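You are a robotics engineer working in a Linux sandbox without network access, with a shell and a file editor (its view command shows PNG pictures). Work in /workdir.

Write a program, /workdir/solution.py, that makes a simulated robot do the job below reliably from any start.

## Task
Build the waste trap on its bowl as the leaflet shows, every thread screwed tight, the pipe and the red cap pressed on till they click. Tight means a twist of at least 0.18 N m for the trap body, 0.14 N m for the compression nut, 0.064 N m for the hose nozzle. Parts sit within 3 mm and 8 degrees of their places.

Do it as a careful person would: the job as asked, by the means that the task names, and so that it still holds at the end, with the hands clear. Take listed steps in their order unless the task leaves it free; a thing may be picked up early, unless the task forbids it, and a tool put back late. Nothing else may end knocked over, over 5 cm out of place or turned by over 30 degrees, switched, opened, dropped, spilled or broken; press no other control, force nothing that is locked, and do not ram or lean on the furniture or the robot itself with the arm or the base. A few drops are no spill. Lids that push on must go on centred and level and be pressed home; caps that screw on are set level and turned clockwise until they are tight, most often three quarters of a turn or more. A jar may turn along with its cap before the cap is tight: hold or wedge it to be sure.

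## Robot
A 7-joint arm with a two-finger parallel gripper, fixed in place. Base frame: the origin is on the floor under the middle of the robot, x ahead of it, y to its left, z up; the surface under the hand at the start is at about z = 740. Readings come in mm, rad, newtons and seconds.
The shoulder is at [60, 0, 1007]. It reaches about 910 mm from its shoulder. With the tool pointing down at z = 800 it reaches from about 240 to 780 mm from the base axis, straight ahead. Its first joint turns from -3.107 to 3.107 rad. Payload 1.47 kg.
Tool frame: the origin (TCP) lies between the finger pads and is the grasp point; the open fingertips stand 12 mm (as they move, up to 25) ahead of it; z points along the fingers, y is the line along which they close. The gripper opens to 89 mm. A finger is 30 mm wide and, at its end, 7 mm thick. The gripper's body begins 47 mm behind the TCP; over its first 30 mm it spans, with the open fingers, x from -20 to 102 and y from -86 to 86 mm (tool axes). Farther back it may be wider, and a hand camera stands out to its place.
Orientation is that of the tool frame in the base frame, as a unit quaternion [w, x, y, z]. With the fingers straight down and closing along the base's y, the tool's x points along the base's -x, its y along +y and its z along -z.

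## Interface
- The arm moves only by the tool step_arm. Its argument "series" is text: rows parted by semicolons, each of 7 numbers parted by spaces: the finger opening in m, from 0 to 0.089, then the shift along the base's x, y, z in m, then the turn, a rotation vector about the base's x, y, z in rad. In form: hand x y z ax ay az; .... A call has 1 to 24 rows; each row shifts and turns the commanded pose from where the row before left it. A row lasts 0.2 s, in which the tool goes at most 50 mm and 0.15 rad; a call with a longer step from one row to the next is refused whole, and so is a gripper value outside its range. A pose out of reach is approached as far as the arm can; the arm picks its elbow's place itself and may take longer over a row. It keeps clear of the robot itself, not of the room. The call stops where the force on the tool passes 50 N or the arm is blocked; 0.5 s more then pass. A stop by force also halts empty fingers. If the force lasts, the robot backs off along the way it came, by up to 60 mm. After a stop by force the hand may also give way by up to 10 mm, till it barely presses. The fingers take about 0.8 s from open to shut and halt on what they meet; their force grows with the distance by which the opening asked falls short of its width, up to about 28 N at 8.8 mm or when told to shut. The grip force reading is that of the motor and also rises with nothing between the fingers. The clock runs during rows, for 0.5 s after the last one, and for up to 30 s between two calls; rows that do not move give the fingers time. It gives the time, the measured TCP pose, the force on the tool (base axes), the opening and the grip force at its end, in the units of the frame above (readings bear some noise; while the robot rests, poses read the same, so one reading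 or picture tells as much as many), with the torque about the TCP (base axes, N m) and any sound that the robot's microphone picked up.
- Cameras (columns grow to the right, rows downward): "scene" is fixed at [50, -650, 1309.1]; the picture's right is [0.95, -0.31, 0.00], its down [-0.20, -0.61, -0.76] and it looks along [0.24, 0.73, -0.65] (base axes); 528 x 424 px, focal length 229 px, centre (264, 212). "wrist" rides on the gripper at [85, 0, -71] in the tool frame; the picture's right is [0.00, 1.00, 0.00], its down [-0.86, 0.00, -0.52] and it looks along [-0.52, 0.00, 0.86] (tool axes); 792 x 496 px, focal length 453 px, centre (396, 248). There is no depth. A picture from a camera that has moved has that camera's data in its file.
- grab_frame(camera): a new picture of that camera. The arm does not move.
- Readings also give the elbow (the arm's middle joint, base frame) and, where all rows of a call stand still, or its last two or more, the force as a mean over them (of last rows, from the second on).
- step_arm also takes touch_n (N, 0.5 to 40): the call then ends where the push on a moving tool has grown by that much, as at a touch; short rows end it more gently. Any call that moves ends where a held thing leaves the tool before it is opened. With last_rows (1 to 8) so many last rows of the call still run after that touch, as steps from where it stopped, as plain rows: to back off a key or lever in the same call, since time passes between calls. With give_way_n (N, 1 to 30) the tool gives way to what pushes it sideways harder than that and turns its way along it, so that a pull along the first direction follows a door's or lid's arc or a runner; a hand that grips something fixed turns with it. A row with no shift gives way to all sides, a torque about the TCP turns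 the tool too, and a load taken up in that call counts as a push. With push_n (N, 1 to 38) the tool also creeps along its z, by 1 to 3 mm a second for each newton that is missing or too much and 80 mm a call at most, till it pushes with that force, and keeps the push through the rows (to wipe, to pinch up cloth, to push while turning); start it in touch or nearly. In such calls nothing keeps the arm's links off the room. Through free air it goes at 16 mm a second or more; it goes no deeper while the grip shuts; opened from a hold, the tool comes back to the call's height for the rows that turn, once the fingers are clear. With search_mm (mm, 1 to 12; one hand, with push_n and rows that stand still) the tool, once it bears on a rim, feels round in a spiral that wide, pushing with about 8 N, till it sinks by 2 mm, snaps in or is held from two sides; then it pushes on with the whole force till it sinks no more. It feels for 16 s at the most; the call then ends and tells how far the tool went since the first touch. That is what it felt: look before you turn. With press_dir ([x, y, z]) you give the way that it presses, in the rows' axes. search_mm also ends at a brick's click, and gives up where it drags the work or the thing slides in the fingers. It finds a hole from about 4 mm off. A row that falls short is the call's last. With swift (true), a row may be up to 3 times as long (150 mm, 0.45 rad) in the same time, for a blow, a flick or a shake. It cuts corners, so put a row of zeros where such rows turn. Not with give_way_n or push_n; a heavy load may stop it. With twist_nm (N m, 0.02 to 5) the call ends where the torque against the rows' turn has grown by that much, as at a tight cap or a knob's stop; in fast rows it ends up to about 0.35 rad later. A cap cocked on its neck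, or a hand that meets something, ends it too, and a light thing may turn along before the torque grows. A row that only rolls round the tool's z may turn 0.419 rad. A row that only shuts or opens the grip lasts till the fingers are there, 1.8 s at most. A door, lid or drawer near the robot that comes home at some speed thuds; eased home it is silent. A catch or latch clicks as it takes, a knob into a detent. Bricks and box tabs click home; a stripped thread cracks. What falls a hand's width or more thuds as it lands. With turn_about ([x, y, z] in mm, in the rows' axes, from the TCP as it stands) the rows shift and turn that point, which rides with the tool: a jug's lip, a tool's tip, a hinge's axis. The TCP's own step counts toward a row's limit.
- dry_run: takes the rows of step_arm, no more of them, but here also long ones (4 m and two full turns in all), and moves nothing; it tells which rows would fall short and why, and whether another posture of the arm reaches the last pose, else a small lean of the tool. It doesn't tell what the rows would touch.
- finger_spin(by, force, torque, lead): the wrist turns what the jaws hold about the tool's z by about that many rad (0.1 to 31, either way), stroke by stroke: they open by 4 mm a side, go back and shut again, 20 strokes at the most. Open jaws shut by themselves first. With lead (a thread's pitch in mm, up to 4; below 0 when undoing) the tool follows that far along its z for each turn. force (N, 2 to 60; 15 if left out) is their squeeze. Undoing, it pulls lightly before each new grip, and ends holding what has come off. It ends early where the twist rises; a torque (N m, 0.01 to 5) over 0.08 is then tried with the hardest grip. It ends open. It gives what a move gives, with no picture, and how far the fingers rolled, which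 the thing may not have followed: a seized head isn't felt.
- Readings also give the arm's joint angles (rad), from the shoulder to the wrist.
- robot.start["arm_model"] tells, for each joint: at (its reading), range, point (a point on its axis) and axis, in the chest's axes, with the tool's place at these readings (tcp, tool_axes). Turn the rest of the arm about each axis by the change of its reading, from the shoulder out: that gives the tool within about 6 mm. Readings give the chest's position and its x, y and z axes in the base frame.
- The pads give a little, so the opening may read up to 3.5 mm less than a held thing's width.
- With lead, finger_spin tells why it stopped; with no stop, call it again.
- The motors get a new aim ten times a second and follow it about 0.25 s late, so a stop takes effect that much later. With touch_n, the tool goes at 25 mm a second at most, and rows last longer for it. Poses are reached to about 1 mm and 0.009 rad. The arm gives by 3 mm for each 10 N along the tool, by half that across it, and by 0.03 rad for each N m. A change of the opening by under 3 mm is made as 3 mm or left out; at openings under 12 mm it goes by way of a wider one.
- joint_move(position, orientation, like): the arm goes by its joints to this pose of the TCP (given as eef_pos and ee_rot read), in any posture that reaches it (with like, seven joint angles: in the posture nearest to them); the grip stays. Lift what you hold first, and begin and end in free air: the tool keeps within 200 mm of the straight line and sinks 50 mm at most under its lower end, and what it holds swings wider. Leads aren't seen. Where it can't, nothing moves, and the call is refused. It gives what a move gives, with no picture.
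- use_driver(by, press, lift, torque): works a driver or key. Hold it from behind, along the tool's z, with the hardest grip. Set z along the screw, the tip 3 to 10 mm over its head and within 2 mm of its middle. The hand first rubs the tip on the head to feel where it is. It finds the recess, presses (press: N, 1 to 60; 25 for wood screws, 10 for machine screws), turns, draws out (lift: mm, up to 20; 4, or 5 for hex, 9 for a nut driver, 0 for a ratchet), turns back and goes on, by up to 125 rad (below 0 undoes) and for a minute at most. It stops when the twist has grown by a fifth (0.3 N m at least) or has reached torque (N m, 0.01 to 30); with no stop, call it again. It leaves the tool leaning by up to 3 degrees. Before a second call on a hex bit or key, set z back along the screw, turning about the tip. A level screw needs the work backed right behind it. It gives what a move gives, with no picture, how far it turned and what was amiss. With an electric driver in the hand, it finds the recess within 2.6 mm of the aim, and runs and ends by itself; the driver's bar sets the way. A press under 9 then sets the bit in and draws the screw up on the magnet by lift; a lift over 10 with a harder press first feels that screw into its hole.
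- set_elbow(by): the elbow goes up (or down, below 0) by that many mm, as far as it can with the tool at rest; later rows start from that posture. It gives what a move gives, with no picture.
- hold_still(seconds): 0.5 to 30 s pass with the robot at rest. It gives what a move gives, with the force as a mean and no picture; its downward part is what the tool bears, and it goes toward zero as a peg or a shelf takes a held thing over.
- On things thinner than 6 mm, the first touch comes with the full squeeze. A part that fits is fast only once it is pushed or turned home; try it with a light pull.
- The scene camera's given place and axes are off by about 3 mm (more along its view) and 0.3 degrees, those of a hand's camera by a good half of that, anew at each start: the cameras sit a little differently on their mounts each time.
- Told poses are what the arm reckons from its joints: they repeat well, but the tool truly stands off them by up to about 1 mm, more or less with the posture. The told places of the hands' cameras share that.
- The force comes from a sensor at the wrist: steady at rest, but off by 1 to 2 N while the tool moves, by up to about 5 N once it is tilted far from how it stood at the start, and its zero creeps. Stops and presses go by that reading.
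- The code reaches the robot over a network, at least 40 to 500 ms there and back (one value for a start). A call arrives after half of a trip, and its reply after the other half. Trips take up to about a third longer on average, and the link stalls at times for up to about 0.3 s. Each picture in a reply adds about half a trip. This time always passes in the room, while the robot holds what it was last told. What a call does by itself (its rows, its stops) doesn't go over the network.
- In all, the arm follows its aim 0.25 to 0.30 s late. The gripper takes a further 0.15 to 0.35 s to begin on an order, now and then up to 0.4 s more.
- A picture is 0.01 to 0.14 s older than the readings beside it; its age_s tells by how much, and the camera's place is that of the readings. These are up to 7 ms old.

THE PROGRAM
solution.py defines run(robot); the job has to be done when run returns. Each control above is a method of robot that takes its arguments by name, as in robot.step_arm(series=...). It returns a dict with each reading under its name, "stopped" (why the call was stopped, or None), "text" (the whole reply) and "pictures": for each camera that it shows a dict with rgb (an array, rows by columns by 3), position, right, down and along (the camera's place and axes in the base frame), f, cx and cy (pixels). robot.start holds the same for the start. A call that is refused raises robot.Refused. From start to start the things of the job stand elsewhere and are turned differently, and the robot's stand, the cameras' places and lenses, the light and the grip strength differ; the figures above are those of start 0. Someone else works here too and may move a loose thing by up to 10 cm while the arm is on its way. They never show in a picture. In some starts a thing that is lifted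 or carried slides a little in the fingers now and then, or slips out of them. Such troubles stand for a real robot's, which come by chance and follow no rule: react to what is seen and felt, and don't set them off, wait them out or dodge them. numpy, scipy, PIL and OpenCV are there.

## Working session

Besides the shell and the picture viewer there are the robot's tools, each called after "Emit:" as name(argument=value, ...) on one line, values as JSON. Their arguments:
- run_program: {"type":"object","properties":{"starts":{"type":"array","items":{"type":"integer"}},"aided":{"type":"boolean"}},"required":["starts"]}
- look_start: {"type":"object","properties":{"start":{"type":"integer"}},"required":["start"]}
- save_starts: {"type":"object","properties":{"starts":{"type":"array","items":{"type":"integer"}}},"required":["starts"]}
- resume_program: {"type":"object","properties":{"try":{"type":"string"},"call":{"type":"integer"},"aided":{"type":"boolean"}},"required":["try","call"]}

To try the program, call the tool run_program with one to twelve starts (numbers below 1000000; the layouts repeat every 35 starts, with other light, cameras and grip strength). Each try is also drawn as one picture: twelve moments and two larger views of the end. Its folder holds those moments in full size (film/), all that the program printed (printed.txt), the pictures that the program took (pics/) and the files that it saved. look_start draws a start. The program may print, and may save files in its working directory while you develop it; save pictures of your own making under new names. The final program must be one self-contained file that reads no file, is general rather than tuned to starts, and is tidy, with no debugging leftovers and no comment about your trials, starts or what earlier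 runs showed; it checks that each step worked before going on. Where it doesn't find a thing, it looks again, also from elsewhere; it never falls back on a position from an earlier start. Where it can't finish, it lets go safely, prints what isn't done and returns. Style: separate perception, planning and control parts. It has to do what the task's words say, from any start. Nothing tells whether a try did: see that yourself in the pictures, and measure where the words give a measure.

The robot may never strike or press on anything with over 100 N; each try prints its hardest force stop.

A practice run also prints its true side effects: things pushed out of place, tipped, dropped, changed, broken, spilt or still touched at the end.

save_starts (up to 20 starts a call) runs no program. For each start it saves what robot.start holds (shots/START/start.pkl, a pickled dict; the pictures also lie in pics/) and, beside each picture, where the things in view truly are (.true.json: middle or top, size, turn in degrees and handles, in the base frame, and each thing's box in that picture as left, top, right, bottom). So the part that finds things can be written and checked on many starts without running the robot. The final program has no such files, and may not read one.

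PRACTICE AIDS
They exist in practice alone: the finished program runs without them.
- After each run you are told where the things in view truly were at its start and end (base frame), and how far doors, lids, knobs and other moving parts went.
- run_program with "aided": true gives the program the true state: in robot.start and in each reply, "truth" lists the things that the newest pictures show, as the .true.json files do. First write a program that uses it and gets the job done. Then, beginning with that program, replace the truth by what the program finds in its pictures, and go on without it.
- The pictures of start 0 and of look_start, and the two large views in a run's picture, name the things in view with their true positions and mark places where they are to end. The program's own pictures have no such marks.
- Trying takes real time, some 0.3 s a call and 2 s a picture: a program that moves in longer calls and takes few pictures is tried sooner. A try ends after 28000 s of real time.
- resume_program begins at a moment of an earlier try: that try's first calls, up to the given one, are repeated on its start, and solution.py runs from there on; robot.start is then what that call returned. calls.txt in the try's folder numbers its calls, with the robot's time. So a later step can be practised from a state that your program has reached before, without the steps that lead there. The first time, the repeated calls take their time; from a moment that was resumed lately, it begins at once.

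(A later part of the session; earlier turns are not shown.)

```bash
cd /workdir; cat dev/src/50_control*; cat dev/wrap.py
```

```text
# ======================================================================================
# Control
# ======================================================================================

class Setback(Exception):
    """A step didn't work out, and things have to be looked at anew."""


class Arm:
    """The robot's controls, in terms of poses. It keeps both the pose last asked for (aim) and the one measured."""

    def __init__(self, robot):
        self.robot, self.clicks = robot, 0
        self.read(robot.start)
        self.aim, self.opening = self.pose, self.width

    def read(self, reply):
        w, *vector = reply['ee_rot']
        self.pose = Pose(reply['eef_pos'], Rotation.from_quat([*vector, w]).as_matrix())
        self.q, self.width, self.squeeze = np.array(reply['joint angles']), reply['grip_width'], reply['finger_force']
        self.force, self.torque = np.array(reply.get('mean force', reply['force'])), np.array(reply['wrist_torque'])

    def call(self, control, **arguments):
        try:
            reply = getattr(self.robot, control)(**arguments)
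        except self.robot.Refused as refusal:
            self.aim = self.pose
            raise Setback(f'a move was refused ({refusal})') from None
        heard = ' '.join(line for line in reply['text'].splitlines() if line.startswith('heard'))
        self.clicks += 'snap' in heard or 'click' in heard
        if 'eef_pos' in reply:
            self.read(reply)
        return reply

    def follow(self, poses, **options):
        """Goes through poses, a row for each. Gives why it was stopped, or None."""
        for first in range(0, len(poses), 24):
            rows, start = [], self.aim
            for pose in poses[first:first + 24]:
                shift, twist = np.round(pose.p - self.aim.p, 1), np.round(turn_vector(pose.R @ self.aim.R.T), 3)
                rows.append(' '.join(f'{x:.4f}' for x in (self.opening / 1000, *shift / 1000, *twist)))
                self.aim = Pose(self.aim.p + shift, turn(twist) @ self.aim.R)
            reply = self.call('step_arm', series='; '.join(rows), **options)
            stop = reply['stopped'] or ('out of reach' if 'out of reach' in reply['text'] else None)
            if stop:
                way, on_line = unit(self.aim.p - start.p), "on the row's line" in reply['text']
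                self.aim = Pose(start.p + way * (way @ (self.pose.p - start.p)), self.aim.R) if on_line else self.pose
                return stop
        return None

    def trace(self, goals, stride, **options):
        """Goes straight from one pose to the next, at most so many mm a row."""
        poses = [self.aim]
        for goal in goals:
            last = poses[-1]
            shift, twist = goal.p - last.p, turn_vector(goal.R @ last.R.T)
            count = int(max(np.linalg.norm(shift) / stride, np.linalg.norm(twist) / 0.1)) + 1
            poses += [Pose(last.p + share * shift, turn(share * twist) @ last.R) for share in np.arange(1, count + 1) / count]
        return self.follow(poses[1:], **options)

    def glide(self, goal, stride=25.0, **options):
        return self.trace([goal], stride, **options)

    def shift(self, by, stride=25.0, **options):
        return self.glide(self.aim.shifted(by), stride, **options)

    @property
    def empty(self):
        return self.width < 1.2 or self.squeeze < 4

    def rest(self, rows=2):
        self.follow([self.aim] * rows)
        return self.force

    def set_opening(self, opening):
        if abs(opening - self.opening) > 0.1:
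            self.opening = np.clip(opening, 0, 89)
            self.rest(1)

    def go_by_joints(self, tool, q):
        *vector, w = Rotation.from_matrix(tool.R).as_quat()
        stop = self.call('joint_move', position=tool.p.tolist(), orientation=[w, *vector], like=q.tolist())['stopped']
        self.aim = self.pose if stop else tool
        return stop

    def spin(self, angle, twist, pitch):
        """Screws on with the hardest grip, and ends open. Gives whether the twist came up to the one asked for."""
        reply = self.call('finger_spin', by=angle, force=60, torque=twist, lead=pitch)
        self.aim, self.opening = self.pose, self.width
        return 'rose to the torque' in reply['text']

    def frame(self):
        return self.call('grab_frame', camera='wrist')['pictures']['wrist']


class Hand:
    """What the arm does with things: carrying, gripping, setting down, screwing and pressing."""

    ROLL_LIMIT = 2.9        # of the last joint
    BRISK = 0.145           # how far the hand turns in a row where a thread runs free
    LAST_TURN = 1.3         # the roll that is kept in hand for tightening
    REGRIP = 9.0            # how much wider than a part the fingers open between two strokes

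    def __init__(self, arm, planner):
        self.arm, self.planner, self.world = arm, planner, planner.world
        self.grasp = None

    @property
    def held(self):
        """The pose of the part in the hand."""
        return self.arm.pose @ self.grasp.hold

    @property
    def upright(self):
        return angle_between(self.arm.pose.axis, -UP) < deg(6)

    # ---- moving

    def travel(self, tool, q=None):
        """Goes to a tool pose by a way that is clear of everything."""
        q = self.planner.chain.solve(Pose.stack([tool]))[0][0] if q is None else q
        if not (self.grasp and self.carry(tool, q)):
            self.go_over(tool, q)

    def carry(self, tool, q):
        """Carries the held part low and slowly, so that it has not far to fall. False if that doesn't get it there."""
        arm = self.arm
        way = self.planner.low_way(arm.aim, arm.q, tool, q, self.grasp)
        if way is None:
            return False
        stop = arm.trace(way, 40, touch_n=8)
        self.check_hold()
        if stop:
            nearest = np.argmin([np.linalg.norm(pose.p - arm.pose.p) for pose in way])
            arm.glide(way[max(nearest - 1, 0)], 8)
        return not stop

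    def go_over(self, tool, q):
        """Goes by the joints, high over everything."""
        arm, planner = self.arm, self.planner
        route = planner.route(arm.q, q, arm.opening, self.grasp)
        if route is None:
            raise Setback('there is no clear way')
        for posture in route:
            stop = arm.go_by_joints(tool if posture is route[-1] else planner.chain.forward(posture)[0][0], posture)
            self.check_hold()
            if stop:
                raise Setback(f'the arm was stopped on its way ({stop})')

    def picture(self, past_load=False):
        self.arm.rest(1)
        self.check_hold()
        load = joined((self.grasp.part.shape, self.grasp.hold)) if past_load and self.grasp else None
        return Picture(self.arm.frame(), self.world.lens, self.arm.pose, self.arm.width, load)

    def withdraw(self, by=STANDOFF):
        self.arm.glide(self.arm.aim.backed(min(by, 12)), 4)
        if by > 12:
            self.arm.glide(self.arm.aim.backed(by - 12))

    def back_off(self):
        """Gets the hand, and what it holds, away from whatever is close to it."""
        arm, grasp = self.arm, self.grasp
        below, beside = self.planner.hand_room(Pose.stack([arm.pose]), arm.width)
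        if grasp and clearance(self.held.apply(grasp.part.shape.cloud(8)), self.world.tower()) < 5:
            arm.shift((grasp.part.mouth + 10) * UP, 4, touch_n=20)
        elif not grasp and (below < 12 or beside < 20):
            self.withdraw(40)

    # ---- gripping

    def holds(self, grasp):
        return not self.arm.empty and grasp.width - 4 < self.arm.width < grasp.width + 2.5

    def check_hold(self):
        arm, grasp = self.arm, self.grasp
        if grasp is None or self.holds(grasp):
            return
        arm.rest(4)
        if arm.empty:
            self.world.left[grasp.part], self.grasp = self.held, None
            raise Setback('it has left the fingers')
        if not self.holds(grasp):
            grasp.width, grasp.opening = arm.width + 1, max(grasp.opening, arm.width + 9)
            raise Setback('it has shifted in the fingers')

    def squeeze(self, grasp):
        self.arm.set_opening(grasp.width - WALL_SQUEEZE if grasp.part.ring else 0)
        return self.holds(grasp)

    def feel(self, goal, stride, force, expected):
        """Goes toward a goal till something is felt. A touch well short of where it is expected may be noise, and is tried again."""
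        arm, way = self.arm, unit(goal.p - self.arm.aim.p)
        for _ in range(4):
            start = arm.pose.p
            felt = arm.glide(goal, stride, touch_n=force)
            if not felt or (expected.p - arm.pose.p) @ way < 1.5 or (arm.pose.p - start) @ way < 1:
                break
        return felt

    def close_on(self, grasp, pose):
        """Goes in from the standoff and shuts the fingers on a part. Inside a soft ring, a finger feels for the floor."""
        arm, tool, wall = self.arm, grasp.tool(pose), grasp.by_wall
        near, past = (tool.shifted(8 * pose.axis), tool.shifted(-3.5 * pose.axis)) if wall else (tool.backed(10), tool)
        felt = arm.glide(near, 5, touch_n=6) or self.feel(past, 0.8 if wall else 2, 1.5 if wall else 4, tool)
        if felt and (tool.p - arm.pose.p) @ tool.axis > 2.8 or not self.squeeze(grasp):
            arm.set_opening(grasp.opening)
            self.withdraw()
            self.planner.failed.append(tool.backed(STANDOFF))
            raise Setback('the fingers missed it')
        self.grasp = Grasp(grasp.part, grasp.hold if wall and felt else arm.pose.inverse() @ pose, grasp.width, grasp.opening)

    def lift(self):
        """Draws the part off its peg, if it is on one, and up."""
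        part, way = self.grasp.part, self.planner.way_up(self.grasp, self.held)
        self.world.loose.pop(part, None)
        self.world.perched.pop(part, None)
        self.arm.shift(way, 4)
        self.check_hold()

    def let_go(self):
        """Opens and withdraws. A soft ring may cling to the finger inside it; then it is gripped again."""
        arm, grasp = self.arm, self.grasp
        if grasp is None:
            return
        self.world.left[grasp.part], self.grasp = self.held, None
        arm.set_opening(grasp.width + 12 if grasp.by_wall else grasp.opening)
        if grasp.by_wall:
            self.withdraw(14)
            self.grasp = grasp if self.squeeze(grasp) else None
        self.withdraw(STANDOFF - 25 * grasp.part.ring)

    def set_down(self, rest):
        """Lowers the held part onto the table till it, or a finger, touches, and lets go."""
        part = self.grasp.part
        self.touch_down(self.grasp.tool(rest).shifted(MOST_DROP * UP), 2, MOST_DROP + 12)
        self.let_go()
        if self.grasp is None:
            self.world.loose[part] = rest

    def shove(self, tool, shift):
        """Goes in from the standoff with the fingers shut, feels for the floor, and sweeps along just over it."""
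        arm = self.arm
        felt = arm.glide(tool.backed(10), 5, touch_n=6) or arm.glide(tool, 1, touch_n=3) or arm.shift(-4 * UP, 0.8, touch_n=2)
        if felt and np.linalg.norm(arm.pose.p - tool.p) < 5:
            arm.shift(1.2 * UP)
            arm.shift(shift, 4, touch_n=6)
            arm.shift(-2 * unit(shift))
        self.withdraw()

    # ---- pressing

    def press(self, force, floor, till_click=False):
        """Pushes straight down in small steps, up to a force or till the TCP is down at a height, and eases off.

        The arm yields aslant under a load, so each step leads against that, and gives way to any push from the side.
        Gives the greatest force.
        """
        arm = self.arm
        zero, start, clicks = arm.rest(), arm.aim, arm.clicks
        slant, most = self.planner.chain.yielding(arm.q), 0.0
        for _ in range(70):
            load = arm.force - zero
            most = max(most, load[2])
            if load[2] > force or arm.pose.p[2] < floor or (till_click and arm.clicks > clicks):
                break
            step = 0.25 * load * [1, 1, 0] - np.clip(0.45 * (force - load[2]), 0.7, 2.0) * (slant if load[2] > 1 else UP)
            righted = turn(0.5 * turn_vector(start.R @ arm.pose.R.T) * (load[2] > 5))
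            if arm.follow([Pose(arm.aim.p + step, righted @ arm.aim.R)]):
                break
        if most > 5:
            arm.glide(Pose(arm.pose.p, start.R), 5)
        return most

    def touch_down(self, tool, force, reach):
        """Comes down on a tool pose, and past it by a reach. Gives how far over the pose something was felt, or None."""
        arm = self.arm
        arm.glide(tool.shifted(5 * UP), 3, touch_n=force + 2)
        felt = self.feel(tool.shifted(-reach * UP), 1, force, tool)
        self.check_hold()
        return arm.pose.p[2] - tool.p[2] if felt else None

    # ---- screwing

    def turn_by(self, angle, stride, axis, lead, **options):
        """Turns the hand about an upright axis, clockwise from above, and sinks by the lead (mm for each rad)."""
        count = int(abs(angle) / stride - 1e-6) + 1
        start, roll = self.arm.aim, self.arm.q[6]
        poses = [start.turned(yawed(-a), axis).shifted(-lead * a * UP) for a in angle * np.arange(1, count + 1) / count]
        stop = self.arm.follow(poses, **options)
        return self.arm.q[6] - roll, stop

    def regrip(self, axis, roll):
        """Opens, brings the last joint to a roll, and grips again with the TCP on the axis."""
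        arm, grasp, held = self.arm, self.grasp, self.held
        arm.set_opening(grasp.width + self.REGRIP)
        arm.glide(Pose([*axis[:2], arm.pose.p[2]], swing(arm.aim.axis, -UP) @ arm.aim.R))
        self.turn_by(roll - arm.q[6], 0.4, arm.aim.p, 0)
        arm.set_opening(0)
        grasp.hold = arm.pose.inverse() @ held
        self.check_hold()

    def screw(self, free):
        """Screws the held part on: briskly for an angle that is known to be free, then with care. Gives whether it came tight."""
        arm, part = self.arm, self.grasp.part
        axis, lead = self.held.p, part.thread / THREAD_ANGLE
        low, high = self.planner.free_roll(arm.pose, arm.q, self.grasp, self.ROLL_LIMIT)
        while free > 0.1:
            if arm.q[6] > high - 0.45:
                self.regrip(axis, low)
            done, stop = self.turn_by(min(free, high - arm.q[6]), self.BRISK, axis, lead, twist_nm=part.firm)
            free = 0 if stop else free - max(done, 0.1)
        for _ in range(20):
            if arm.q[6] > high - self.LAST_TURN:
                self.regrip(axis, (low + high - self.LAST_TURN) / 2)
            if self.tighten(part):
                return True
        return False

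    def tighten(self, part):
        """Turns a part on a little, and firmly home if it is then tight. Gives whether it is.

        The firm twist is tried in short turns, since the stand may slip round before it is reached.
        """
        spin = functools.partial(self.arm.spin, pitch=2 * np.pi * part.thread / THREAD_ANGLE)
        if not spin(0.6, 1.15 * part.twist):
            return False
        spin(0.25, part.firm)
        return spin(0.25, part.firm) or spin(0.15, 1.15 * part.twist)

    def unscrew(self):
        """Undoes the held part, stroke by stroke, till it comes away at a light pull."""
        arm, part = self.arm, self.grasp.part
        axis, lead = self.held.p, part.thread / THREAD_ANGLE
        low, high = self.planner.free_roll(arm.pose, arm.q, self.grasp, self.ROLL_LIMIT)
        for angle in (THREAD_ANGLE + 0.8, np.pi, np.pi):
            while angle > 0.1:
                if arm.q[6] < low + 0.45:
                    self.regrip(axis, high)
                angle += min(self.turn_by(-min(angle, arm.q[6] - low), self.BRISK, axis, lead)[0], -0.1)
            start = arm.aim
            if not arm.shift(6 * UP, 1, touch_n=4):
                return self.lift()
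            arm.glide(start, 2)
        raise Setback('it does not come undone')
"""dev wrapper: logging, picture saving, checkpoints"""
import sys, os, pickle, time, functools, traceback, importlib.util
os.environ.setdefault('OMP_NUM_THREADS','1'); os.environ.setdefault('OPENBLAS_NUM_THREADS','1')
import numpy as np, cv2
cv2.setNumThreads(1)
import trap
from trap import *
np.set_printoptions(precision=1,suppress=True,linewidth=200)
LOG=open('log.txt' if 'start' in os.getcwd() else os.devnull,'a'); S=dict(n=0,pic=0,t=0,depth=0,truth={},fresh={})
TN={'red cap':'blanking cap'}
def say(*a): print(*a,file=LOG,flush=True)
def fmt(x):
    if isinstance(x,Pose):
        if x.p.ndim>1: return f'poses{len(x)}'
        return f'<{x.p} t{np.degrees(x.tilt):.1f} y{np.degrees(x.yaw):.1f}>'
    if isinstance(x,Part): return x.name
    if isinstance(x,Grasp): return f'G(w{x.width:.0f}/{x.opening:.0f} {fmt(x.hold)})'
    if isinstance(x,Transfer): return f'T({fmt(x.grasp)} rest {fmt(x.rest)})'
    if isinstance(x,Picture): return f'pic{x.k}'
    if isinstance(x,Sighting): return f'S({fmt(x.pose)} o{x.outline:.2f} s{x.sharpness:.2f} m{x.merit:.2f})'
    if isinstance(x,(list,tuple)): return '['+' '.join(fmt(y) for y in x[:4])+(' ..' if len(x)>4 else '')+']'
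    if isinstance(x,(float,np.floating)): return f'{x:.3g}'
    if isinstance(x,(np.ndarray,int,str,bool,np.bool_,type(None))): return str(x)
    return ''
def tr(name):
    t=S['truth'].get(TN.get(name,name))
    return f"true@{S['pic']-S['fresh'][t['name']]}:{t['centre']} t{t['tilt']} y{t['yaw']} z{t['foot_top_z']}" if t else ''
def traced(owner,name,before=False):
    f=getattr(owner,name)
    @functools.wraps(f)
    def g(*a,**k):
        args=' '.join(fmt(x) for x in a).strip(); pad='  '*S['depth']; c=time.process_time()
        if before: say(f"== {pad}{name}({args}) #{S['n']} t={S['t']:.0f}")
        S['depth']+=1
        try: r=f(*a,**k)
        except Setback as e: say(f'== {pad}{name} SETBACK {e}'); raise
        finally: S['depth']-=1
        part=next((x for x in a if isinstance(x,Part)),None); extra=tr(part.name) if part and name in TRUE else ''
        P=r.pose if isinstance(r,Sighting) else r
        if extra and isinstance(P,Pose) and name in('search','recheck','read_on_trap'): extra=f'mid{P.apply(part.shape.middle)} '+extra
        if name=='track_stand' or name=='read_stand': extra=fmt(a[0].stand)+tr('trap bowl stand')
        c=time.process_time()-c
        if name in ('carry','close_on','touch_down','press','tighten','read_hold','track_stand','read_on_trap','transfer'): args=''
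        if not before or r is not None: say(f"== {pad}{name}{'' if before else '('+args+')'} -> {fmt(r)} {extra}"+(f' cpu{c:.0f}' if c>3 and not before else ''))
        return r
    setattr(owner,name,g)
TRUE=('search','recheck','read_on_trap','read_hold')
SKIP=('t','eef_pos','ee_rot','force','mean force','wrist_torque','grip_width','finger_force','joint angles','elbow','chest position','chest axes',"joints allow a turn about the tool's z of")
def install():
    call=Arm.call
    def logged(self,control,**k):
        r=call(self,control,**k); S['n']+=1; S['t']=r.get('t',S['t'])
        for t in r.get('truth') or []: S['truth'][t['name']]=t; S['fresh'][t['name']]=S['pic']+(control=='grab_frame')
        if control!='grab_frame':
            extra=[l[:70] for l in r['text'].split('\n') if l.split(':')[0] not in SKIP]
            rows=k.get('series',''); opt={a:b for a,b in k.items() if a not in('series','position','orientation','like')}
            say(f"#{S['n']} {control[:5]}{rows.count(';')+1 if rows else ''} {opt or ''} p={self.pose.p} tl={np.degrees(angle_between(self.pose.axis,-UP)):.1f} j7={self.q[6]:.2f} F={self.force} T={r['wrist_torque']} w={self.width}/{self.opening:.0f} ff={r['finger_force']}",extra or '')
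        if 'heard' in r['text']: say('== HEARD',[l for l in r['text'].split('\n') if 'heard' in l],f"#{S['n']}")
        return r
    Arm.call=logged
    init=Picture.__init__
    def pic(self,frame,lens,tool,opening,*a):
        init(self,frame,lens,tool,opening,*a); S['pic']+=1; self.k=S['pic']
        pickle.dump(dict({a:b for a,b in frame.items() if a!='rgb'},png=cv2.imencode('.jpg',frame['rgb'],[1,97,cv2.IMWRITE_JPEG_SAMPLING_FACTOR,cv2.IMWRITE_JPEG_SAMPLING_FACTOR_444])[1],tool=(tool.p,tool.R),w=opening,n=S['n'],
            truth=dict(S['truth']),fresh=dict(S['fresh']),state=state(S['job'])),open(f'p{self.k:03d}.pk','wb'))
    Picture.__init__=pic
    for o,names,before in BEFORE:
        for n in names.split():
            if hasattr(o,n): traced(o,n,before)
    fit=Job.fit
    def fit2(self,part):
        if part in self.world.built: return True
        if S.get('stop')==part.name: return False
        pickle.dump((S['n'],S['pic'],state(self)),open(f"ck{PARTS.index(part)}.pk",'wb')); say(f"== ======== {part.name} call {S['n']} cpu {time.process_time():.0f}")
        return fit(self,part)
    Job.fit=fit2
    rec=Job.recover
    def rec2(self,*a):
        S['setbacks']=S.get('setbacks',0)+1
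        if S['setbacks']>S['most']: raise Abort
        return rec(self,*a)
    Job.recover=rec2
    sv=Scout.survey
    def sv2(self):
        if self.surveys>=S['surveys']: raise Abort
        return sv(self)
    Scout.survey=sv2
class Abort(Exception): pass
BEFORE=[(Job,'shove pick put_down hover set_on regrasp press_home screw_home recover',True),(Scout,'survey find_loose find_stand inspect',True),(Hand,'screw unscrew',True),(Job,'thumb',False),
        (Hand,'carry close_on press touch_down',False),(Arm,'spin',False),(Planner,'transfer shove',False),(World,'read_layout read_stand track_stand recheck read_on_trap',False),(trap,'search read_hold',False)]
def state(job):
    w=job.world; nm={id(v):k for k,v in vars(trap).items() if isinstance(v,Shape)}; P=lambda p: None if p is None else (p.p,p.R); g=job.hand.grasp
    return dict(mount=P(w.lens.mount),cast=w.lens.cast,offsets=list(w.lens.offsets),outline=w.outline,boards=[(nm[id(a)],P(b)) for a,b in w.boards],leaflet=[P(b) for a,b in w.leaflet],stand=P(w.stand),
        built={p.name:P(v) for p,v in w.built.items()},loose={p.name:P(v) for p,v in w.loose.items()},left={p.name:P(v) for p,v in w.left.items()},perched={p.name:P(v) for p,v in w.perched.items()},grasp=g and (g.part.name,P(g.hold),g.width,g.opening))
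def restore(w,d):
    by={p.name:p for p in PARTS}; P=lambda p: None if p is None else Pose(*p)
    w.lens.mount,w.lens.cast,w.lens.offsets,w.outline=P(d['mount']),d['cast'],list(d['offsets']),d['outline']
    w.boards=[(getattr(trap,n),P(p)) for n,p in d['boards']]; w.leaflet=[(LEAFLET,P(p)) for p in d['leaflet']]; w.stand=P(d['stand'])
    w.built={by[n]:P(p) for n,p in d['built'].items()}; w.loose={by[n]:P(p) for n,p in d['loose'].items()}
    w.perched={by[n]:P(p) for n,p in d.get('perched',{}).items()}
    w.left={by[n]:P(p) for n,p in d.get('left',{}).items()}
    return d['grasp'] and Grasp(by[d['grasp'][0]],P(d['grasp'][1]),*d['grasp'][2:])
def inject(parts,far=(15,60)):
    """practice: lets parts fall beside the trap"""
    hover=Job.hover; rng=np.random.default_rng(sum(map(ord,os.getcwd()))); todo=list(parts)
    def h(self):
        r=hover(self); g=self.hand.grasp
        if g.part in todo:
            todo.remove(g.part); say('== INJECT')
            for _ in range(50):
                v=rng.uniform(*far)*heading(rng.uniform(0,6.3))
                if g.part not in PITFALLS or flat_distance(self.hand.held.p+v,self.world.seat(PITFALLS[g.part]).p)>45: break
            self.arm.shift(v+8*UP); self.arm.set_opening(g.width+14); self.arm.set_opening(max(g.width-6,0)); self.hand.check_hold()
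            return hover(self)
        return r
    Job.hover=h
def go(robot,resume=None,stop=None,most=1,surveys=2,main=None):
    install(); S.update(stop=stop,most=most,surveys=surveys)
    if 'arm_model' not in robot.start or 'eef_pos' not in robot.start:
        base=pickle.load(open('/workdir/shots/8/start.pkl','rb'))
        if 'eef_pos' not in robot.start: robot.start=dict(robot.hold_still(seconds=0.5))
        robot.start={**robot.start,'arm_model':base['arm_model']}
    job=S['job']=Job(robot)
    if resume:
        r=pickle.load(open(resume,'rb'))
        S['n'],S['pic'],d=(r['n'],int(resume[-6:-3]),r['state']) if isinstance(r,dict) else r; job.hand.grasp=restore(job.world,d)
    try: main(job) if main else job.run()
    except Abort: say('== ABORT'); print('ABORT')
    except Exception: say('== CRASH',traceback.format_exc()); print('CRASH')
    say(f"== END t={S['t']:.0f} cpu={time.process_time():.0f}")
```

```bash
cd /workdir; cat dev/src/00_head* dev/src/15_kit* dev/src/30_chain*
```

```text
"""Builds the waste trap on its bowl as the leaflet shows.

Sections: geometry, the kit's shapes, perception, planning, control, and the job itself.
Lengths are in mm and angles in rad; poses are in the base frame unless said otherwise.
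"""
import copy
import enum
import functools
import itertools
from dataclasses import dataclass

import cv2
import numpy as np
from scipy import ndimage
from scipy.linalg import block_diag
from scipy.spatial.transform import Rotation


# ======================================================================================
# Geometry
# ======================================================================================

X, Y, UP = np.eye(3)
DOWN = np.diag([-1.0, 1.0, -1.0])       # the tool's axes when it points straight down
deg = np.radians


def unit(v):
    v = np.asarray(v, float)
    return v / np.maximum(np.linalg.norm(v, axis=-1, keepdims=True), 1e-12)


def turn(vector):
    """Rotation matrices of rotation vectors."""
    return Rotation.from_rotvec(vector).as_matrix()


def turn_vector(matrix):
    return Rotation.from_matrix(matrix).as_rotvec()


def yawed(angle):
    return turn(np.multiply.outer(angle, UP))


def pitched(angle):
    return turn(np.multiply.outer(angle, Y))


def heading(angle):
    angle = np.asarray(angle, float)
    return np.stack([np.cos(angle), np.sin(angle), np.zeros_like(angle)], -1)


def bearing(v):
    v = np.asarray(v)
    return np.arctan2(v[..., 1], v[..., 0])


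def wrap(angle):
    return (angle + np.pi) % (2 * np.pi) - np.pi


def angle_between(a, b):
    return np.arccos(np.clip(np.sum(unit(a) * unit(b), -1), -1, 1))


def swing(a, b):
    """The shortest rotation that takes direction a to direction b."""
    axis = np.cross(a, b)
    if np.linalg.norm(axis) < 1e-9:
        axis = np.cross(a, X if abs(a[0]) < 0.9 else Y)
    return turn(unit(axis) * angle_between(a, b))


def flat_distance(a, b):
    return np.linalg.norm((np.asarray(a) - b)[..., :2], axis=-1)


class Pose:
    """A rigid placement, or a batch of them: position p and rotation matrix R."""

    def __init__(self, p=(0, 0, 0), R=None):
        self.p = np.array(p, float)
        self.R = np.eye(3) if R is None else np.array(R, float)

    def __matmul__(self, other):
        return Pose(self.p + np.einsum('...ij,...j->...i', self.R, other.p), self.R @ other.R)

    def __getitem__(self, index):
        return Pose(self.p[index], self.R[index])

    def __len__(self):
        return len(self.p)

    @staticmethod
    def stack(poses):
        return Pose([q.p for q in poses], [q.R for q in poses])

    def inverse(self):
        back = np.swapaxes(self.R, -1, -2)
        return Pose(-np.einsum('...ij,...j->...i', back, self.p), back)

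    def apply(self, points):
        """Own coordinates to outer ones; a batch gives one set of points for each pose."""
        points = np.asarray(points, float)
        if self.p.ndim == 1:
            return points @ self.R.T + self.p
        return points @ np.swapaxes(self.R, -1, -2) + self.p[:, None]

    def local(self, points):
        return (points - self.p) @ self.R

    def shifted(self, by):
        p = self.p + by
        return Pose(p, np.broadcast_to(self.R, p.shape + (3,)))

    def turned(self, rotation, about):
        return Pose(about + rotation @ (self.p - about), rotation @ self.R)

    def backed(self, by):
        """Drawn back along its own z."""
        return self.shifted(-by * self.axis)

    @property
    def axis(self):
        return self.R[..., 2]

    @property
    def tilt(self):
        return angle_between(self.axis, UP)

    @property
    def yaw(self):
        return bearing(self.R[..., 0])


def fingertip(opening):
    """How far the fingertips stand ahead of the TCP."""
    return np.sqrt(55 ** 2 - (opening / 2 - 9.2) ** 2) - 29.8


@functools.lru_cache(maxsize=None)
def fingers(opening):
    """Both fingers in the tool frame: pads, the ribs behind them, and knuckles."""
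    tip, pieces = fingertip(opening), []
    for side in (-1, 1):
        for half_width, ys, zs in ((15, (0, 7), (-36, 0)), (9, (7, 14), (-45, -10)), (13, (3, 29), (-62, -33))):
            pieces.append(Block((-half_width, half_width), side * (opening / 2 + np.array(ys)), tip + np.array(zs)))
    return Shape(*pieces)


CAMERA = Pose([85, 0, -71], pitched(deg(-31.11)) @ yawed(deg(90)))      # in the tool frame, as designed
PALM = Shape(Block((-20, 20), (-86, 86), (-95, -47)), Block((-38, 38), (-52, 52), (-165, -77)),
             Block((-47, 47), (-14, 14), (-28, 2), CAMERA), Block((20, 95), (-25, 25), (-135, -85)),
             Lathe([(0, -280), (48, -280), (48, -165), (0, -165)]))


# ======================================================================================
# The kit
# ======================================================================================

class Paint(enum.IntEnum):
    CLOTH, WOOD, GREY, GREEN, BLUE, RED, BROWN, BLACK = range(8)


@dataclass(eq=False)
class Part:
    name: str
    shape: Shape
    paint: Paint
    seat: Pose                  # its place in the finished trap, in the stand's frame
    mouth: float                # how far over its seat it first meets the trap
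    ring: bool = False          # it is thin and flat, and waits on a peg
    keyed: bool = False         # it has a side branch, so its turn about its axis matters
    lead_in: float = 0.0        # how far short of its mark it should come tight, since tightening what goes on it turns it on
    laid: float = np.pi / 2     # the tilt at which to lay it on its side, so that it stays there
    aslant: bool = False        # it may be set on the trap with the hand at a slant, and finished from above
    clicks: bool = False        # it is a push fit
    grip: tuple = None          # to hold it across: radius of the band, and the fingertips' height on it
    wall: tuple = None          # to hold a ring by its wall: inner and outer radius
    lean: float = 0.0           # how far the hand leans to get under that wall while the ring is on its peg
    thread: float = 0.0         # how far it sinks while it is screwed on
    twist: float = 0.0          # the twist at which it counts as tight (N m)
    firm: float = 0.0           # the twist that takes it to the end of its thread, so that it stays tight
    thumb: tuple = None         # to press it down with the fingertips: their opening, and their height on it

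    def by_wall(self, width):
        """Whether fingers that are so far apart hold it by its wall."""
        return self.ring and width < self.wall[0]


BRANCH = 66.0       # from the pipe's axis to its spigot's
THREAD_ANGLE = 6 * np.pi        # how far each thread turns till it is tight
PEG = 26.0          # height of the rings on their pegs
BOSS = 2.0          # how far a peg stands up inside its ring

SEAL = Part('sealing ring', SEALING_RING, Paint.BLACK, Pose([0, 0, 46]), 15,
            ring=True, wall=(24.4, 28.9), lean=deg(22), thumb=(52, SEALING_RING.height))
TRAP = Part('trap body', BODY, Paint.GREY, Pose([0, 0, 50], yawed(deg(90))), 11,
            keyed=True, lead_in=deg(2), grip=(24.8, 56), thread=9, twist=0.18, firm=0.32)
WASHER = Part('compression washer', BLUE_WASHER, Paint.BLUE, Pose([0, 0, 116.2]), 3.8,
              ring=True, wall=(20, 22.7), thumb=(40, BLUE_WASHER.height))
LOCKNUT = Part('compression nut', NUT, Paint.GREY, Pose([0, 0, 109]), 11,
               grip=(28.3, 3), thread=9, twist=0.14, firm=0.3)
INLET = Part('inlet pipe', PIPE, Paint.GREY, Pose([0, 0, 90], yawed(deg(180))), 37,
             keyed=True, aslant=True, clicks=True, grip=(27.3, 77), thumb=(15, 80))
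SPOUT = Part('hose nozzle', NOZZLE, Paint.GREY, Pose([-BRANCH, 0, 151]), 11,
             laid=deg(100), aslant=True, grip=(14.3, 3), thread=7, twist=0.064, firm=0.18)
PLUG = Part('red cap', CAP, Paint.RED, Pose([-BRANCH, 0, 175]), 10,
            laid=deg(102), aslant=True, clicks=True, grip=(11.8, 2), thumb=(0, CAP.height))
GASKET = Part('flat washer', FLAT_WASHER, Paint.BROWN, Pose([0, 0, 170]), 10,
              ring=True, grip=(22.9, -0.3), wall=(18.3, 22.9), thumb=(15, FLAT_WASHER.height))
PARTS = (SEAL, TRAP, WASHER, LOCKNUT, INLET, SPOUT, PLUG, GASKET)       # in the leaflet's order


# ======================================================================================
# Planning
# ======================================================================================

class Chain:
    """The arm's kinematics, for many postures at once."""

    JOINT_MARGIN = 0.07
    EASE = np.array([0, 0, 1.0, 0, 0.5, 0, 0])      # joints that are best kept near zero

    def __init__(self, start):
        model = start['arm_model']
        chest = Pose(start['chest position'], np.array(start['chest axes']).T)
        self.at = np.array(model['at'])
        self.low, self.high = np.array(model['range']).T
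        self.points = chest.apply(model['point'])
        self.axes = unit(np.array(model['axis']) @ chest.R.T)
        tool_axes = Rotation.from_matrix(np.array(model['tool_axes']).T).as_matrix()
        self.tool = chest @ Pose(model['tcp'], tool_axes)
        self.shoulder = self.points[1]

    def forward(self, q):
        """The tool's poses, and a point and the direction of each joint's axis."""
        q = np.atleast_2d(q)
        R, t = np.tile(np.eye(3), (len(q), 1, 1)), np.zeros((len(q), 3))
        points, axes = np.empty((len(q), 7, 3)), np.empty((len(q), 7, 3))
        for i, (point, axis) in enumerate(zip(self.points, self.axes)):
            points[:, i], axes[:, i] = R @ point + t, R @ axis
            cross = np.cross(np.eye(3), axis)
            angle = (q[:, i] - self.at[i])[:, None, None]
            R = R @ (np.eye(3) + np.sin(angle) * cross + (1 - np.cos(angle)) * (cross @ cross))
            t = points[:, i] - R @ point
        return Pose(t, R) @ self.tool, points, axes

    def seed(self, goals):
        """Elbow-up postures that face the goals, with the last joint rolled to suit."""
        q = np.tile([0, 0.4, 0, 1.7, 0, 1.0, 0], (len(goals), 1))
        q[:, 0] = bearing(goals.p - 200 * goals.axis - self.shoulder)
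        have = self.forward(q)[0].R
        relative = np.swapaxes(have, 1, 2) @ goals.R
        q[:, 6] = np.arctan2(relative[:, 1, 0] - relative[:, 0, 1], relative[:, 0, 0] + relative[:, 1, 1])
        return q

    def solve(self, goals, q=None, rounds=30):
        """Postures for a batch of tool poses, and which of them are truly reached.

        Without q the easiest posture is sought; with q, the one that follows on from it.
        """
        free = q is None
        q = self.seed(goals) if free else np.array(np.broadcast_to(q, (len(goals), 7)))
        for k in range(rounds + 1):
            tool, points, axes = self.forward(q)
            miss = np.hstack([(goals.p - tool.p) / 300, turn_vector(goals.R @ np.swapaxes(tool.R, 1, 2))])
            if k == rounds:
                break
            J = np.concatenate([np.cross(axes, tool.p[:, None] - points) / 300, axes], 2).swapaxes(1, 2)
            ease = -0.3 * self.EASE * q if free and k < rounds - 6 else np.zeros_like(q)
            wanted = miss - np.einsum('nij,nj->ni', J, ease)
            gram = J @ J.swapaxes(1, 2) + 0.002 * np.eye(6)
            step = ease + np.einsum('nij,ni->nj', J, np.linalg.solve(gram, wanted[..., None])[..., 0])
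            q = q + step * np.minimum(1, 0.4 / np.maximum(np.abs(step).max(1, keepdims=True), 1e-9))
            q[:, :6] = np.clip(q[:, :6], self.low[:6], self.high[:6])
        if free:
            q[:, 6] = wrap(q[:, 6])
        inside = np.all((q > self.low + self.JOINT_MARGIN) & (q < self.high - self.JOINT_MARGIN), 1)
        return q, inside & (np.abs(miss).max(1) < 0.002) & (self.stretch(points) < 0.99)

    def follow(self, tools, q):
        """The postures that the arm goes through along tool poses, or None if it falls short or has to swing a joint round."""
        postures = [q]
        for tool in tools:
            (q,), (reached,) = self.solve(Pose.stack([tool]), q, rounds=8)
            if not reached or np.abs(q - postures[-1]).max() > 0.7:
                return None
            postures.append(q)
        return np.array(postures[1:])

    def yielding(self, q):
        """The way in which the TCP yields to an upward force, for each mm that it rises."""
        tool, points, axes = self.forward(q)
        J = np.cross(axes[0], tool.p - points[0])
        return J.T @ J[:, 2] / (J[:, 2] @ J[:, 2])

    @staticmethod
    def stretch(points):
        """How far the wrist is from the shoulder, as a share of the most."""
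        upper = np.linalg.norm(points[:, 3] - points[:, 1], axis=1)
        fore = np.linalg.norm(points[:, 4] - points[:, 3], axis=1)
        return np.linalg.norm(points[:, 4] - points[:, 1], axis=1) / (upper + fore)
```

```bash
cd /workdir; sed -n 250,325p dev/src/40_plan.py; cat dev/src/28_world.py
```

```text
            if room.min() > min(6, room[0] - 2, room[-1] - 2) and arm_room.min() > min(-10, arm_room[0] - 5):
                return [posture for a, b in ends for posture in self.legs(a, b)]
        return None

    def low_way(self, start, start_q, goal, goal_q, grasp):
        """Tool poses that carry a part low over everything, well inside the table's edges and past its pitfall, or None."""
        world, part = self.world, grasp.part
        count = 3 + int(max(flat_distance(start.p, goal.p) / 20, np.abs(goal_q - start_q).max() / 0.08))
        seeds, steps = np.linspace(start_q, goal_q, count), np.arange(count)
        turns = np.concatenate([[start.R], self.chain.forward(seeds[1:-1])[0].R, [goal.R]])
        middle, shares = grasp.hold.apply(part.shape.middle), steps[:, None] / (count - 1)
        a, b = start.apply(middle), goal.apply(middle)
        relief, bulk = Relief(world.obstacles(part) + world.slabs()), self.bulk(grasp.width, grasp)
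        best, least = None, np.inf
        for bow in (0, 0.6, -0.6, 1.4, -1.4):
            track = a + shares * (b - a) + bow * shares * (1 - shares) * np.cross(UP, b - a)
            points = Pose(track - turns @ middle, turns).apply(bulk)
            needs = track[:, 2] + np.max(relief.under(points) + HEADROOM - points[..., 2], 1)
            needs[[0, -1]] = np.maximum(needs[[0, -1]], (a[2], b[2]))
            track[:, 2] = np.max(needs - 35 * np.maximum(np.abs(steps[:, None] - steps) - 1, 0), 1)
            tools = Pose(track - turns @ middle, turns)
            risks = (track[:, 2] - TABLE + 20) * (1 + 4 * np.exp(-np.maximum(inside_by(world.outline, track), -100) / 80))
            risks += 3000 * (part in PITFALLS) * (flat_distance(track, world.seat(PITFALLS.get(part, part)).p) < 45)
            risk = risks[1:] @ np.linalg.norm(np.diff(track, axis=0), axis=1)
            q = self.chain.follow(tools[1:], start_q) if risk < least else None
            if q is not None and self.arm_room(q).min() > -10 and np.abs(q[-1] - goal_q).max() < 1.3:
                best, least = [*tools, goal], risk
        return best

    # ---- views

    @staticmethod
    def camera_poses(target, rays, ups, distance, aside=0.0):
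        """Tool poses from which the camera sees the target along rays, a little over the picture's middle and so far aside."""
        right = unit(np.cross(rays, ups))
        axes = np.stack([right, np.cross(rays, right), rays], -1) @ pitched(aside) @ turn(deg(-6) * X)
        return Pose(target - distance * rays, axes) @ CAMERA.inverse()

    def sweep(self, again):
        """Views of the whole table: outward on the way there, inward on the way back."""
        views = []
        for angles, radius, slant, distance in ((range(-45, 106, 25), 690, 19, 560), (range(90, -31, -40), 390, -12, 470)):
            for out in heading(deg(np.array(angles) + 12 * again)):
                target = self.chain.shoulder * [1, 1, 0] + (radius + 40 * again) * out + TABLE * UP
                ray = np.sin(deg(slant)) * out - np.cos(deg(slant)) * UP
                views.append(self.camera_poses(target, ray, out, distance))
        return Pose.stack(views)

    def views(self, target, distance, but=None, laden=False):
        """Two postures from which a point shows from well apart. A laden hand looks past its load, to the left and the right."""
        world, out = self.world, self.outward(target)
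        rays = np.array([np.sin(slant) * heading(bearing(out) + angle) - np.cos(slant) * UP
                         for slant in deg([12, 24, 36]) for angle in deg(np.arange(0, 360, 30))])
        rays = np.tile(rays, (3, 1))
        ups = np.repeat(heading(bearing(out) + deg([0, 70, -70])), len(rays) // 3, 0)
        eyes, around, hidden = target - distance * rays, target + 30 * heading(deg([0, 90, 180, 270])), 0
        for point in (target, *around):
            for shape, pose in world.covers(but):
                beyond = point + (point - eyes) * (point[2] - TABLE - 4) / (eyes[:, 2:] - point[2])
                if flat_distance(pose.p, target) > 5:
                    hidden += shape.hides(pose.local(beyond), pose.local(eyes))
        options = []
        for aside in deg([-25, 25] if laden else [0]):
            tools = self.camera_poses(target, rays, ups, distance, aside)
            q, cost = self.reach(tools)
            cost += np.where(self.hand_room(tools, 89)[1] > 15, 0.15 * hidden, np.inf) + 0.3 * angle_between(tools.axis, -UP) ** 2
            options.append((tools, q, cost))
        first, second = options[0], options[-1]
        pairs = first[2][:, None] + second[2] + 2 * np.maximum(deg(42) - angle_between(rays[:, None], rays), 0)
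        best = np.unravel_index(pairs.argmin(), pairs.shape)
        return [(tools[k], q[k]) for (tools, q, _), k in zip((first, second), best)] if np.isfinite(pairs.min()) else []

    # ---- grasps

    def sound_grasps(self, part, pose, tools, widths, slack, margin):
        """For each tool pose, what gripping the part there costs; infinite if it can't be done."""


class World:
    """What is known to be on the table."""

    def __init__(self):
        self.lens = Lens()
        self.outline = None     # corners of the table top
        self.boards = []        # pairs of shape and pose: the boards and their pegs
        self.leaflet = []       # likewise
        self.stand = None
        self.built = {}         # parts on the trap, with their poses in the stand's frame
        self.perched = {}       # likewise the part that is on the trap, but has not been found to be home yet
        self.loose = {}         # other parts, with their poses
        self.left = {}          # parts that have left the hand and not been seen since, with their poses at that time

    def tower(self):
        return [(BOWL, self.stand), (LUG, self.stand)] + [(part.shape, self.stand @ pose) for part, pose in self.built.items()]

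    def slabs(self):
        """The flat things on which parts may stand."""
        return [thing for thing in self.boards if thing[0] is BOARD] + [(PLATE, self.stand)]

    def overhangs(self, points):
        """How far points lie outside each slab, seen from above."""
        return np.array([np.max(np.abs(pose.local(points))[..., :2] - shape.pieces[0].half[:2], -1) for shape, pose in self.slabs()])

    def floor(self, points):
        return TABLE + SLAB * (self.overhangs(points).min(0) < 0)

    def from_slab_edges(self, points):
        return np.abs(self.overhangs(points)).min(0)

    def gap(self, part, pose):
        """How far a part is from anything that it could rest on: the table, the slabs and the trap."""
        points = pose.apply(part.shape.cloud(6))
        return min(clearance(points, self.slabs() + self.tower()), points[:, 2].min() - TABLE)

    def others(self, but=None):
        """The leaflet and the parts that are not home yet."""
        parts = {**self.loose, **{part: self.stand @ pose for part, pose in self.perched.items()}}
        return self.leaflet + [(part.shape, pose) for part, pose in parts.items() if part is not but]

    def covers(self, but=None):
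        """The things that may hide a part, or be taken for one."""
        return self.others(but) + self.tower()

    def obstacles(self, but=None):
        return self.covers(but) + [thing for thing in self.boards if thing[0] is not BOARD]

    def top(self):
        """A height that nothing but the leaflet stands over, not even a part that has been lost from sight."""
        tops = [pose.apply(shape.cloud(8))[:, 2].max() for shape, pose in self.covers()[len(self.leaflet):]]
        return max(*tops, TABLE + SLAB + 2 * PIPE.radius)

    def whole(self):
        """The stand and the trap so far as one shape."""
        return joined((STAND, Pose()), *((part.shape, pose) for part, pose in self.built.items() if not part.ring))

    def host(self):
        """The upper end of the trap so far as one shape, and the pose of its frame in the stand's."""
        rigid = [part for part in self.built if not part.ring]
        if not rigid:
            return STAND, Pose()
        base = [part for part in rigid if part.keyed][-1]
        frame = self.built[base]
        return joined(*((part.shape, frame.inverse() @ self.built[part]) for part in rigid[rigid.index(base):])), frame

    def home(self, part):
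        """Where a part belongs, in the stand's frame. What goes on the pipe goes by the pipe as it truly stands."""
        if INLET in self.built and part is not INLET:
            return self.built[INLET] @ INLET.seat.inverse() @ part.seat
        return part.seat

    def seat(self, part):
        return self.stand @ self.home(part)

    def entered(self, part, pose):
        """Whether a part sits far enough on the trap to be screwed or pressed home from there."""
        seat = self.seat(part)
        highest = 0.6 * part.mouth if part.clicks else part.thread + 2.3 if part.aslant else part.mouth + 2
        return flat_distance(pose.p, seat.p) < 3.5 and pose.p[2] - seat.p[2] < highest and pose.tilt < deg(25 if part.ring else 9)

    def branches(self):
        return [pose.apply(piece.cloud(8)) for part, pose in self.built.items() for piece in part.shape.pieces[1:]]

    def read_layout(self, pictures, opening):
        """Finds the table, the boards, the stand and the leaflet in a survey, and sets the camera right by them."""
        self.lens.balance(pictures)
        centre = np.mean([picture.camera.p for picture in pictures], 0)
        raised, ground = (Ground(pictures, height, centre, 900) for height in (TABLE + SLAB, TABLE))
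        boards, stand = find_boards(pictures, raised), find_stand(pictures, raised, self.branches())
        if stand is None:
            return False
        self.boards, self.stand = boards, stand
        *slabs, (_, self.stand) = calibrate(self.lens, pictures, self.slabs(), opening)
        self.boards = [(shape, Pose([*slabs[k // 2][1].p[:2], TABLE], pose.R)) for k, (shape, pose) in enumerate(boards)]
        self.stand.p[2] = TABLE
        self.outline = find_table(ground, self.slabs())
        leaflet = find_leaflet(pictures, ground, self.outline)
        self.leaflet = self.leaflet if leaflet is None else [(LEAFLET, leaflet)]
        return True

    def read_parts(self, pictures, parts):
        """Finds loose parts afresh, the large ones first so that no small one is seen in them."""
        for part in parts:
            self.loose.pop(part, None)
        for part in sorted(parts, key=lambda part: (part.ring, -part.shape.radius)):
            sighting = search(part, pictures, self)
            if sighting:
                self.loose[part] = sighting.pose

    def read_stand(self, pictures):
        """Finds the stand anew in pictures taken round its last place."""
        stand = find_stand(pictures, Ground(pictures, TABLE + SLAB, self.stand.p, 300), self.branches())
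        if stand is None:
            return False
        stand, sharpness = refine(self.whole(), stand, pictures, doubt((3, 3, 1), (1e-4, 1e-4, 0.03)), (6, 4, 3, 2, 1.5))
        if sharpness > 0.25:
            self.stand = stand
        return sharpness > 0.25

    def track_stand(self, pictures, covers):
        """Follows the stand through a small shift, going by the top of the trap in the end. False if it isn't there."""
        if self.stand_has_moved(pictures):
            return False
        firmness = doubt((3, 3, 0.5), (1e-4, 1e-4, 0.03))
        stand, sharpness = refine(self.whole(), self.stand, pictures, firmness, (10, 7, 5, 3, 2), covers)
        if sharpness < 0.2:
            return False
        shape, frame = self.host()
        top = refine(shape, stand @ frame, pictures, doubt((0.7, 0.7, 0.3), (1e-4, 1e-4, 1e-3)), (3, 2, 1.5), covers)[0]
        self.stand = top @ frame.inverse()
        return True

    def recheck(self, part, picture):
        """A loose part's pose as mended by one close picture, or None if it doesn't show there."""
        covers, pose = self.covers(part), self.loose[part]
        firmness = doubt((1.5, 1.5, 0.4), (1e-4, 1e-4, 0.03)) if pose.tilt % np.pi < 1e-2 else doubt((1.5, 1.5, 1), (0.02,) * 3)
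        evidence = Evidence(picture, part, self)
        pose, sharpness = refine(part.shape, pose, [picture], firmness, (8, 6, 4, 3, 2, 1.5), covers)
        agreement, judged = evidence.agreement(pose)
        if judged > 0.25 and agreement < 0.35:
            return None
        self.loose[part] = pose if sharpness > 0.2 else self.loose[part]
        return self.loose[part]

    def read_on_trap(self, part, yaw, pictures):
        """The best sighting of a part on top of the trap, be it home or not, or None. A keyed one is likely at a yaw."""
        seat, tower = Pose(self.seat(part).p, yawed(yaw)), self.tower()
        shifts = [part.mouth * share * UP for share in np.linspace(0, 1, int(part.mouth / 8) + 2)]
        shifts += [(part.mouth + 2) * UP + 6 * out for out in heading(deg([0, 90, 180, 270]))]
        found = [sight_mounted(part, seat.shifted(shift), pictures, tower) for shift in shifts]
        found[0].merit += 0.03
        best = max(found, key=lambda sighting: sighting.merit)
        for angles in (np.arange(0, 360, 20), np.arange(-12, 13, 3)) if part.keyed else ():
            found = [sight_mounted(part, best.pose @ Pose(R=yawed(a)), pictures, tower) for a in deg(angles)]
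            best = max(found, key=lambda sighting: sighting.merit)
        return best if best.merit > (0.7 if part.paint == Paint.GREY else 0.45) else None

    def read_yaws(self, pictures):
        """Mends the yaws of the keyed parts on the trap."""
        for part, pose in self.built.items():
            if part.keyed:
                covers = [thing for thing in self.tower() if thing[0] is not part.shape]
                guesses = [self.stand @ pose @ Pose(R=yawed(a)) for a in deg([0, -4, 4])]
                fits = [refine(part.shape, guess, pictures, TURNING, (6, 4, 3, 2), covers) for guess in guesses]
                self.built[part] = Pose(pose.p, yawed(max(fits, key=lambda fit: fit[1])[0].yaw - self.stand.yaw))

    def stand_has_moved(self, pictures):
        """Whether the pictures show table where the stand's plate should be."""
        points, bare = self.stand.apply(Block((-64, 64), (-64, 64), (SLAB, SLAB + 0.1)).cloud(8)), []
        for picture in pictures:
            pixels = picture.project(points)
            u, v = np.round(pixels[picture.shows(pixels)]).astype(int).T
            bare.extend(picture.paints[v, u] == Paint.CLOTH)
        return np.sum(bare) > 8 + 0.02 * len(bare)

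    def moved_parts(self, pictures, but):
        """The loose parts that the pictures should show in their places, but don't."""
        moved = []
        for part, pose in self.loose.items():
            if part is not but:
                verdicts = [Evidence(picture, part, self).agreement(pose) for picture in pictures]
                agreements = [agreement for agreement, judged in verdicts if judged > 0.5]
                if agreements and max(agreements) < 0.3:
                    moved.append(part)
        return moved
```

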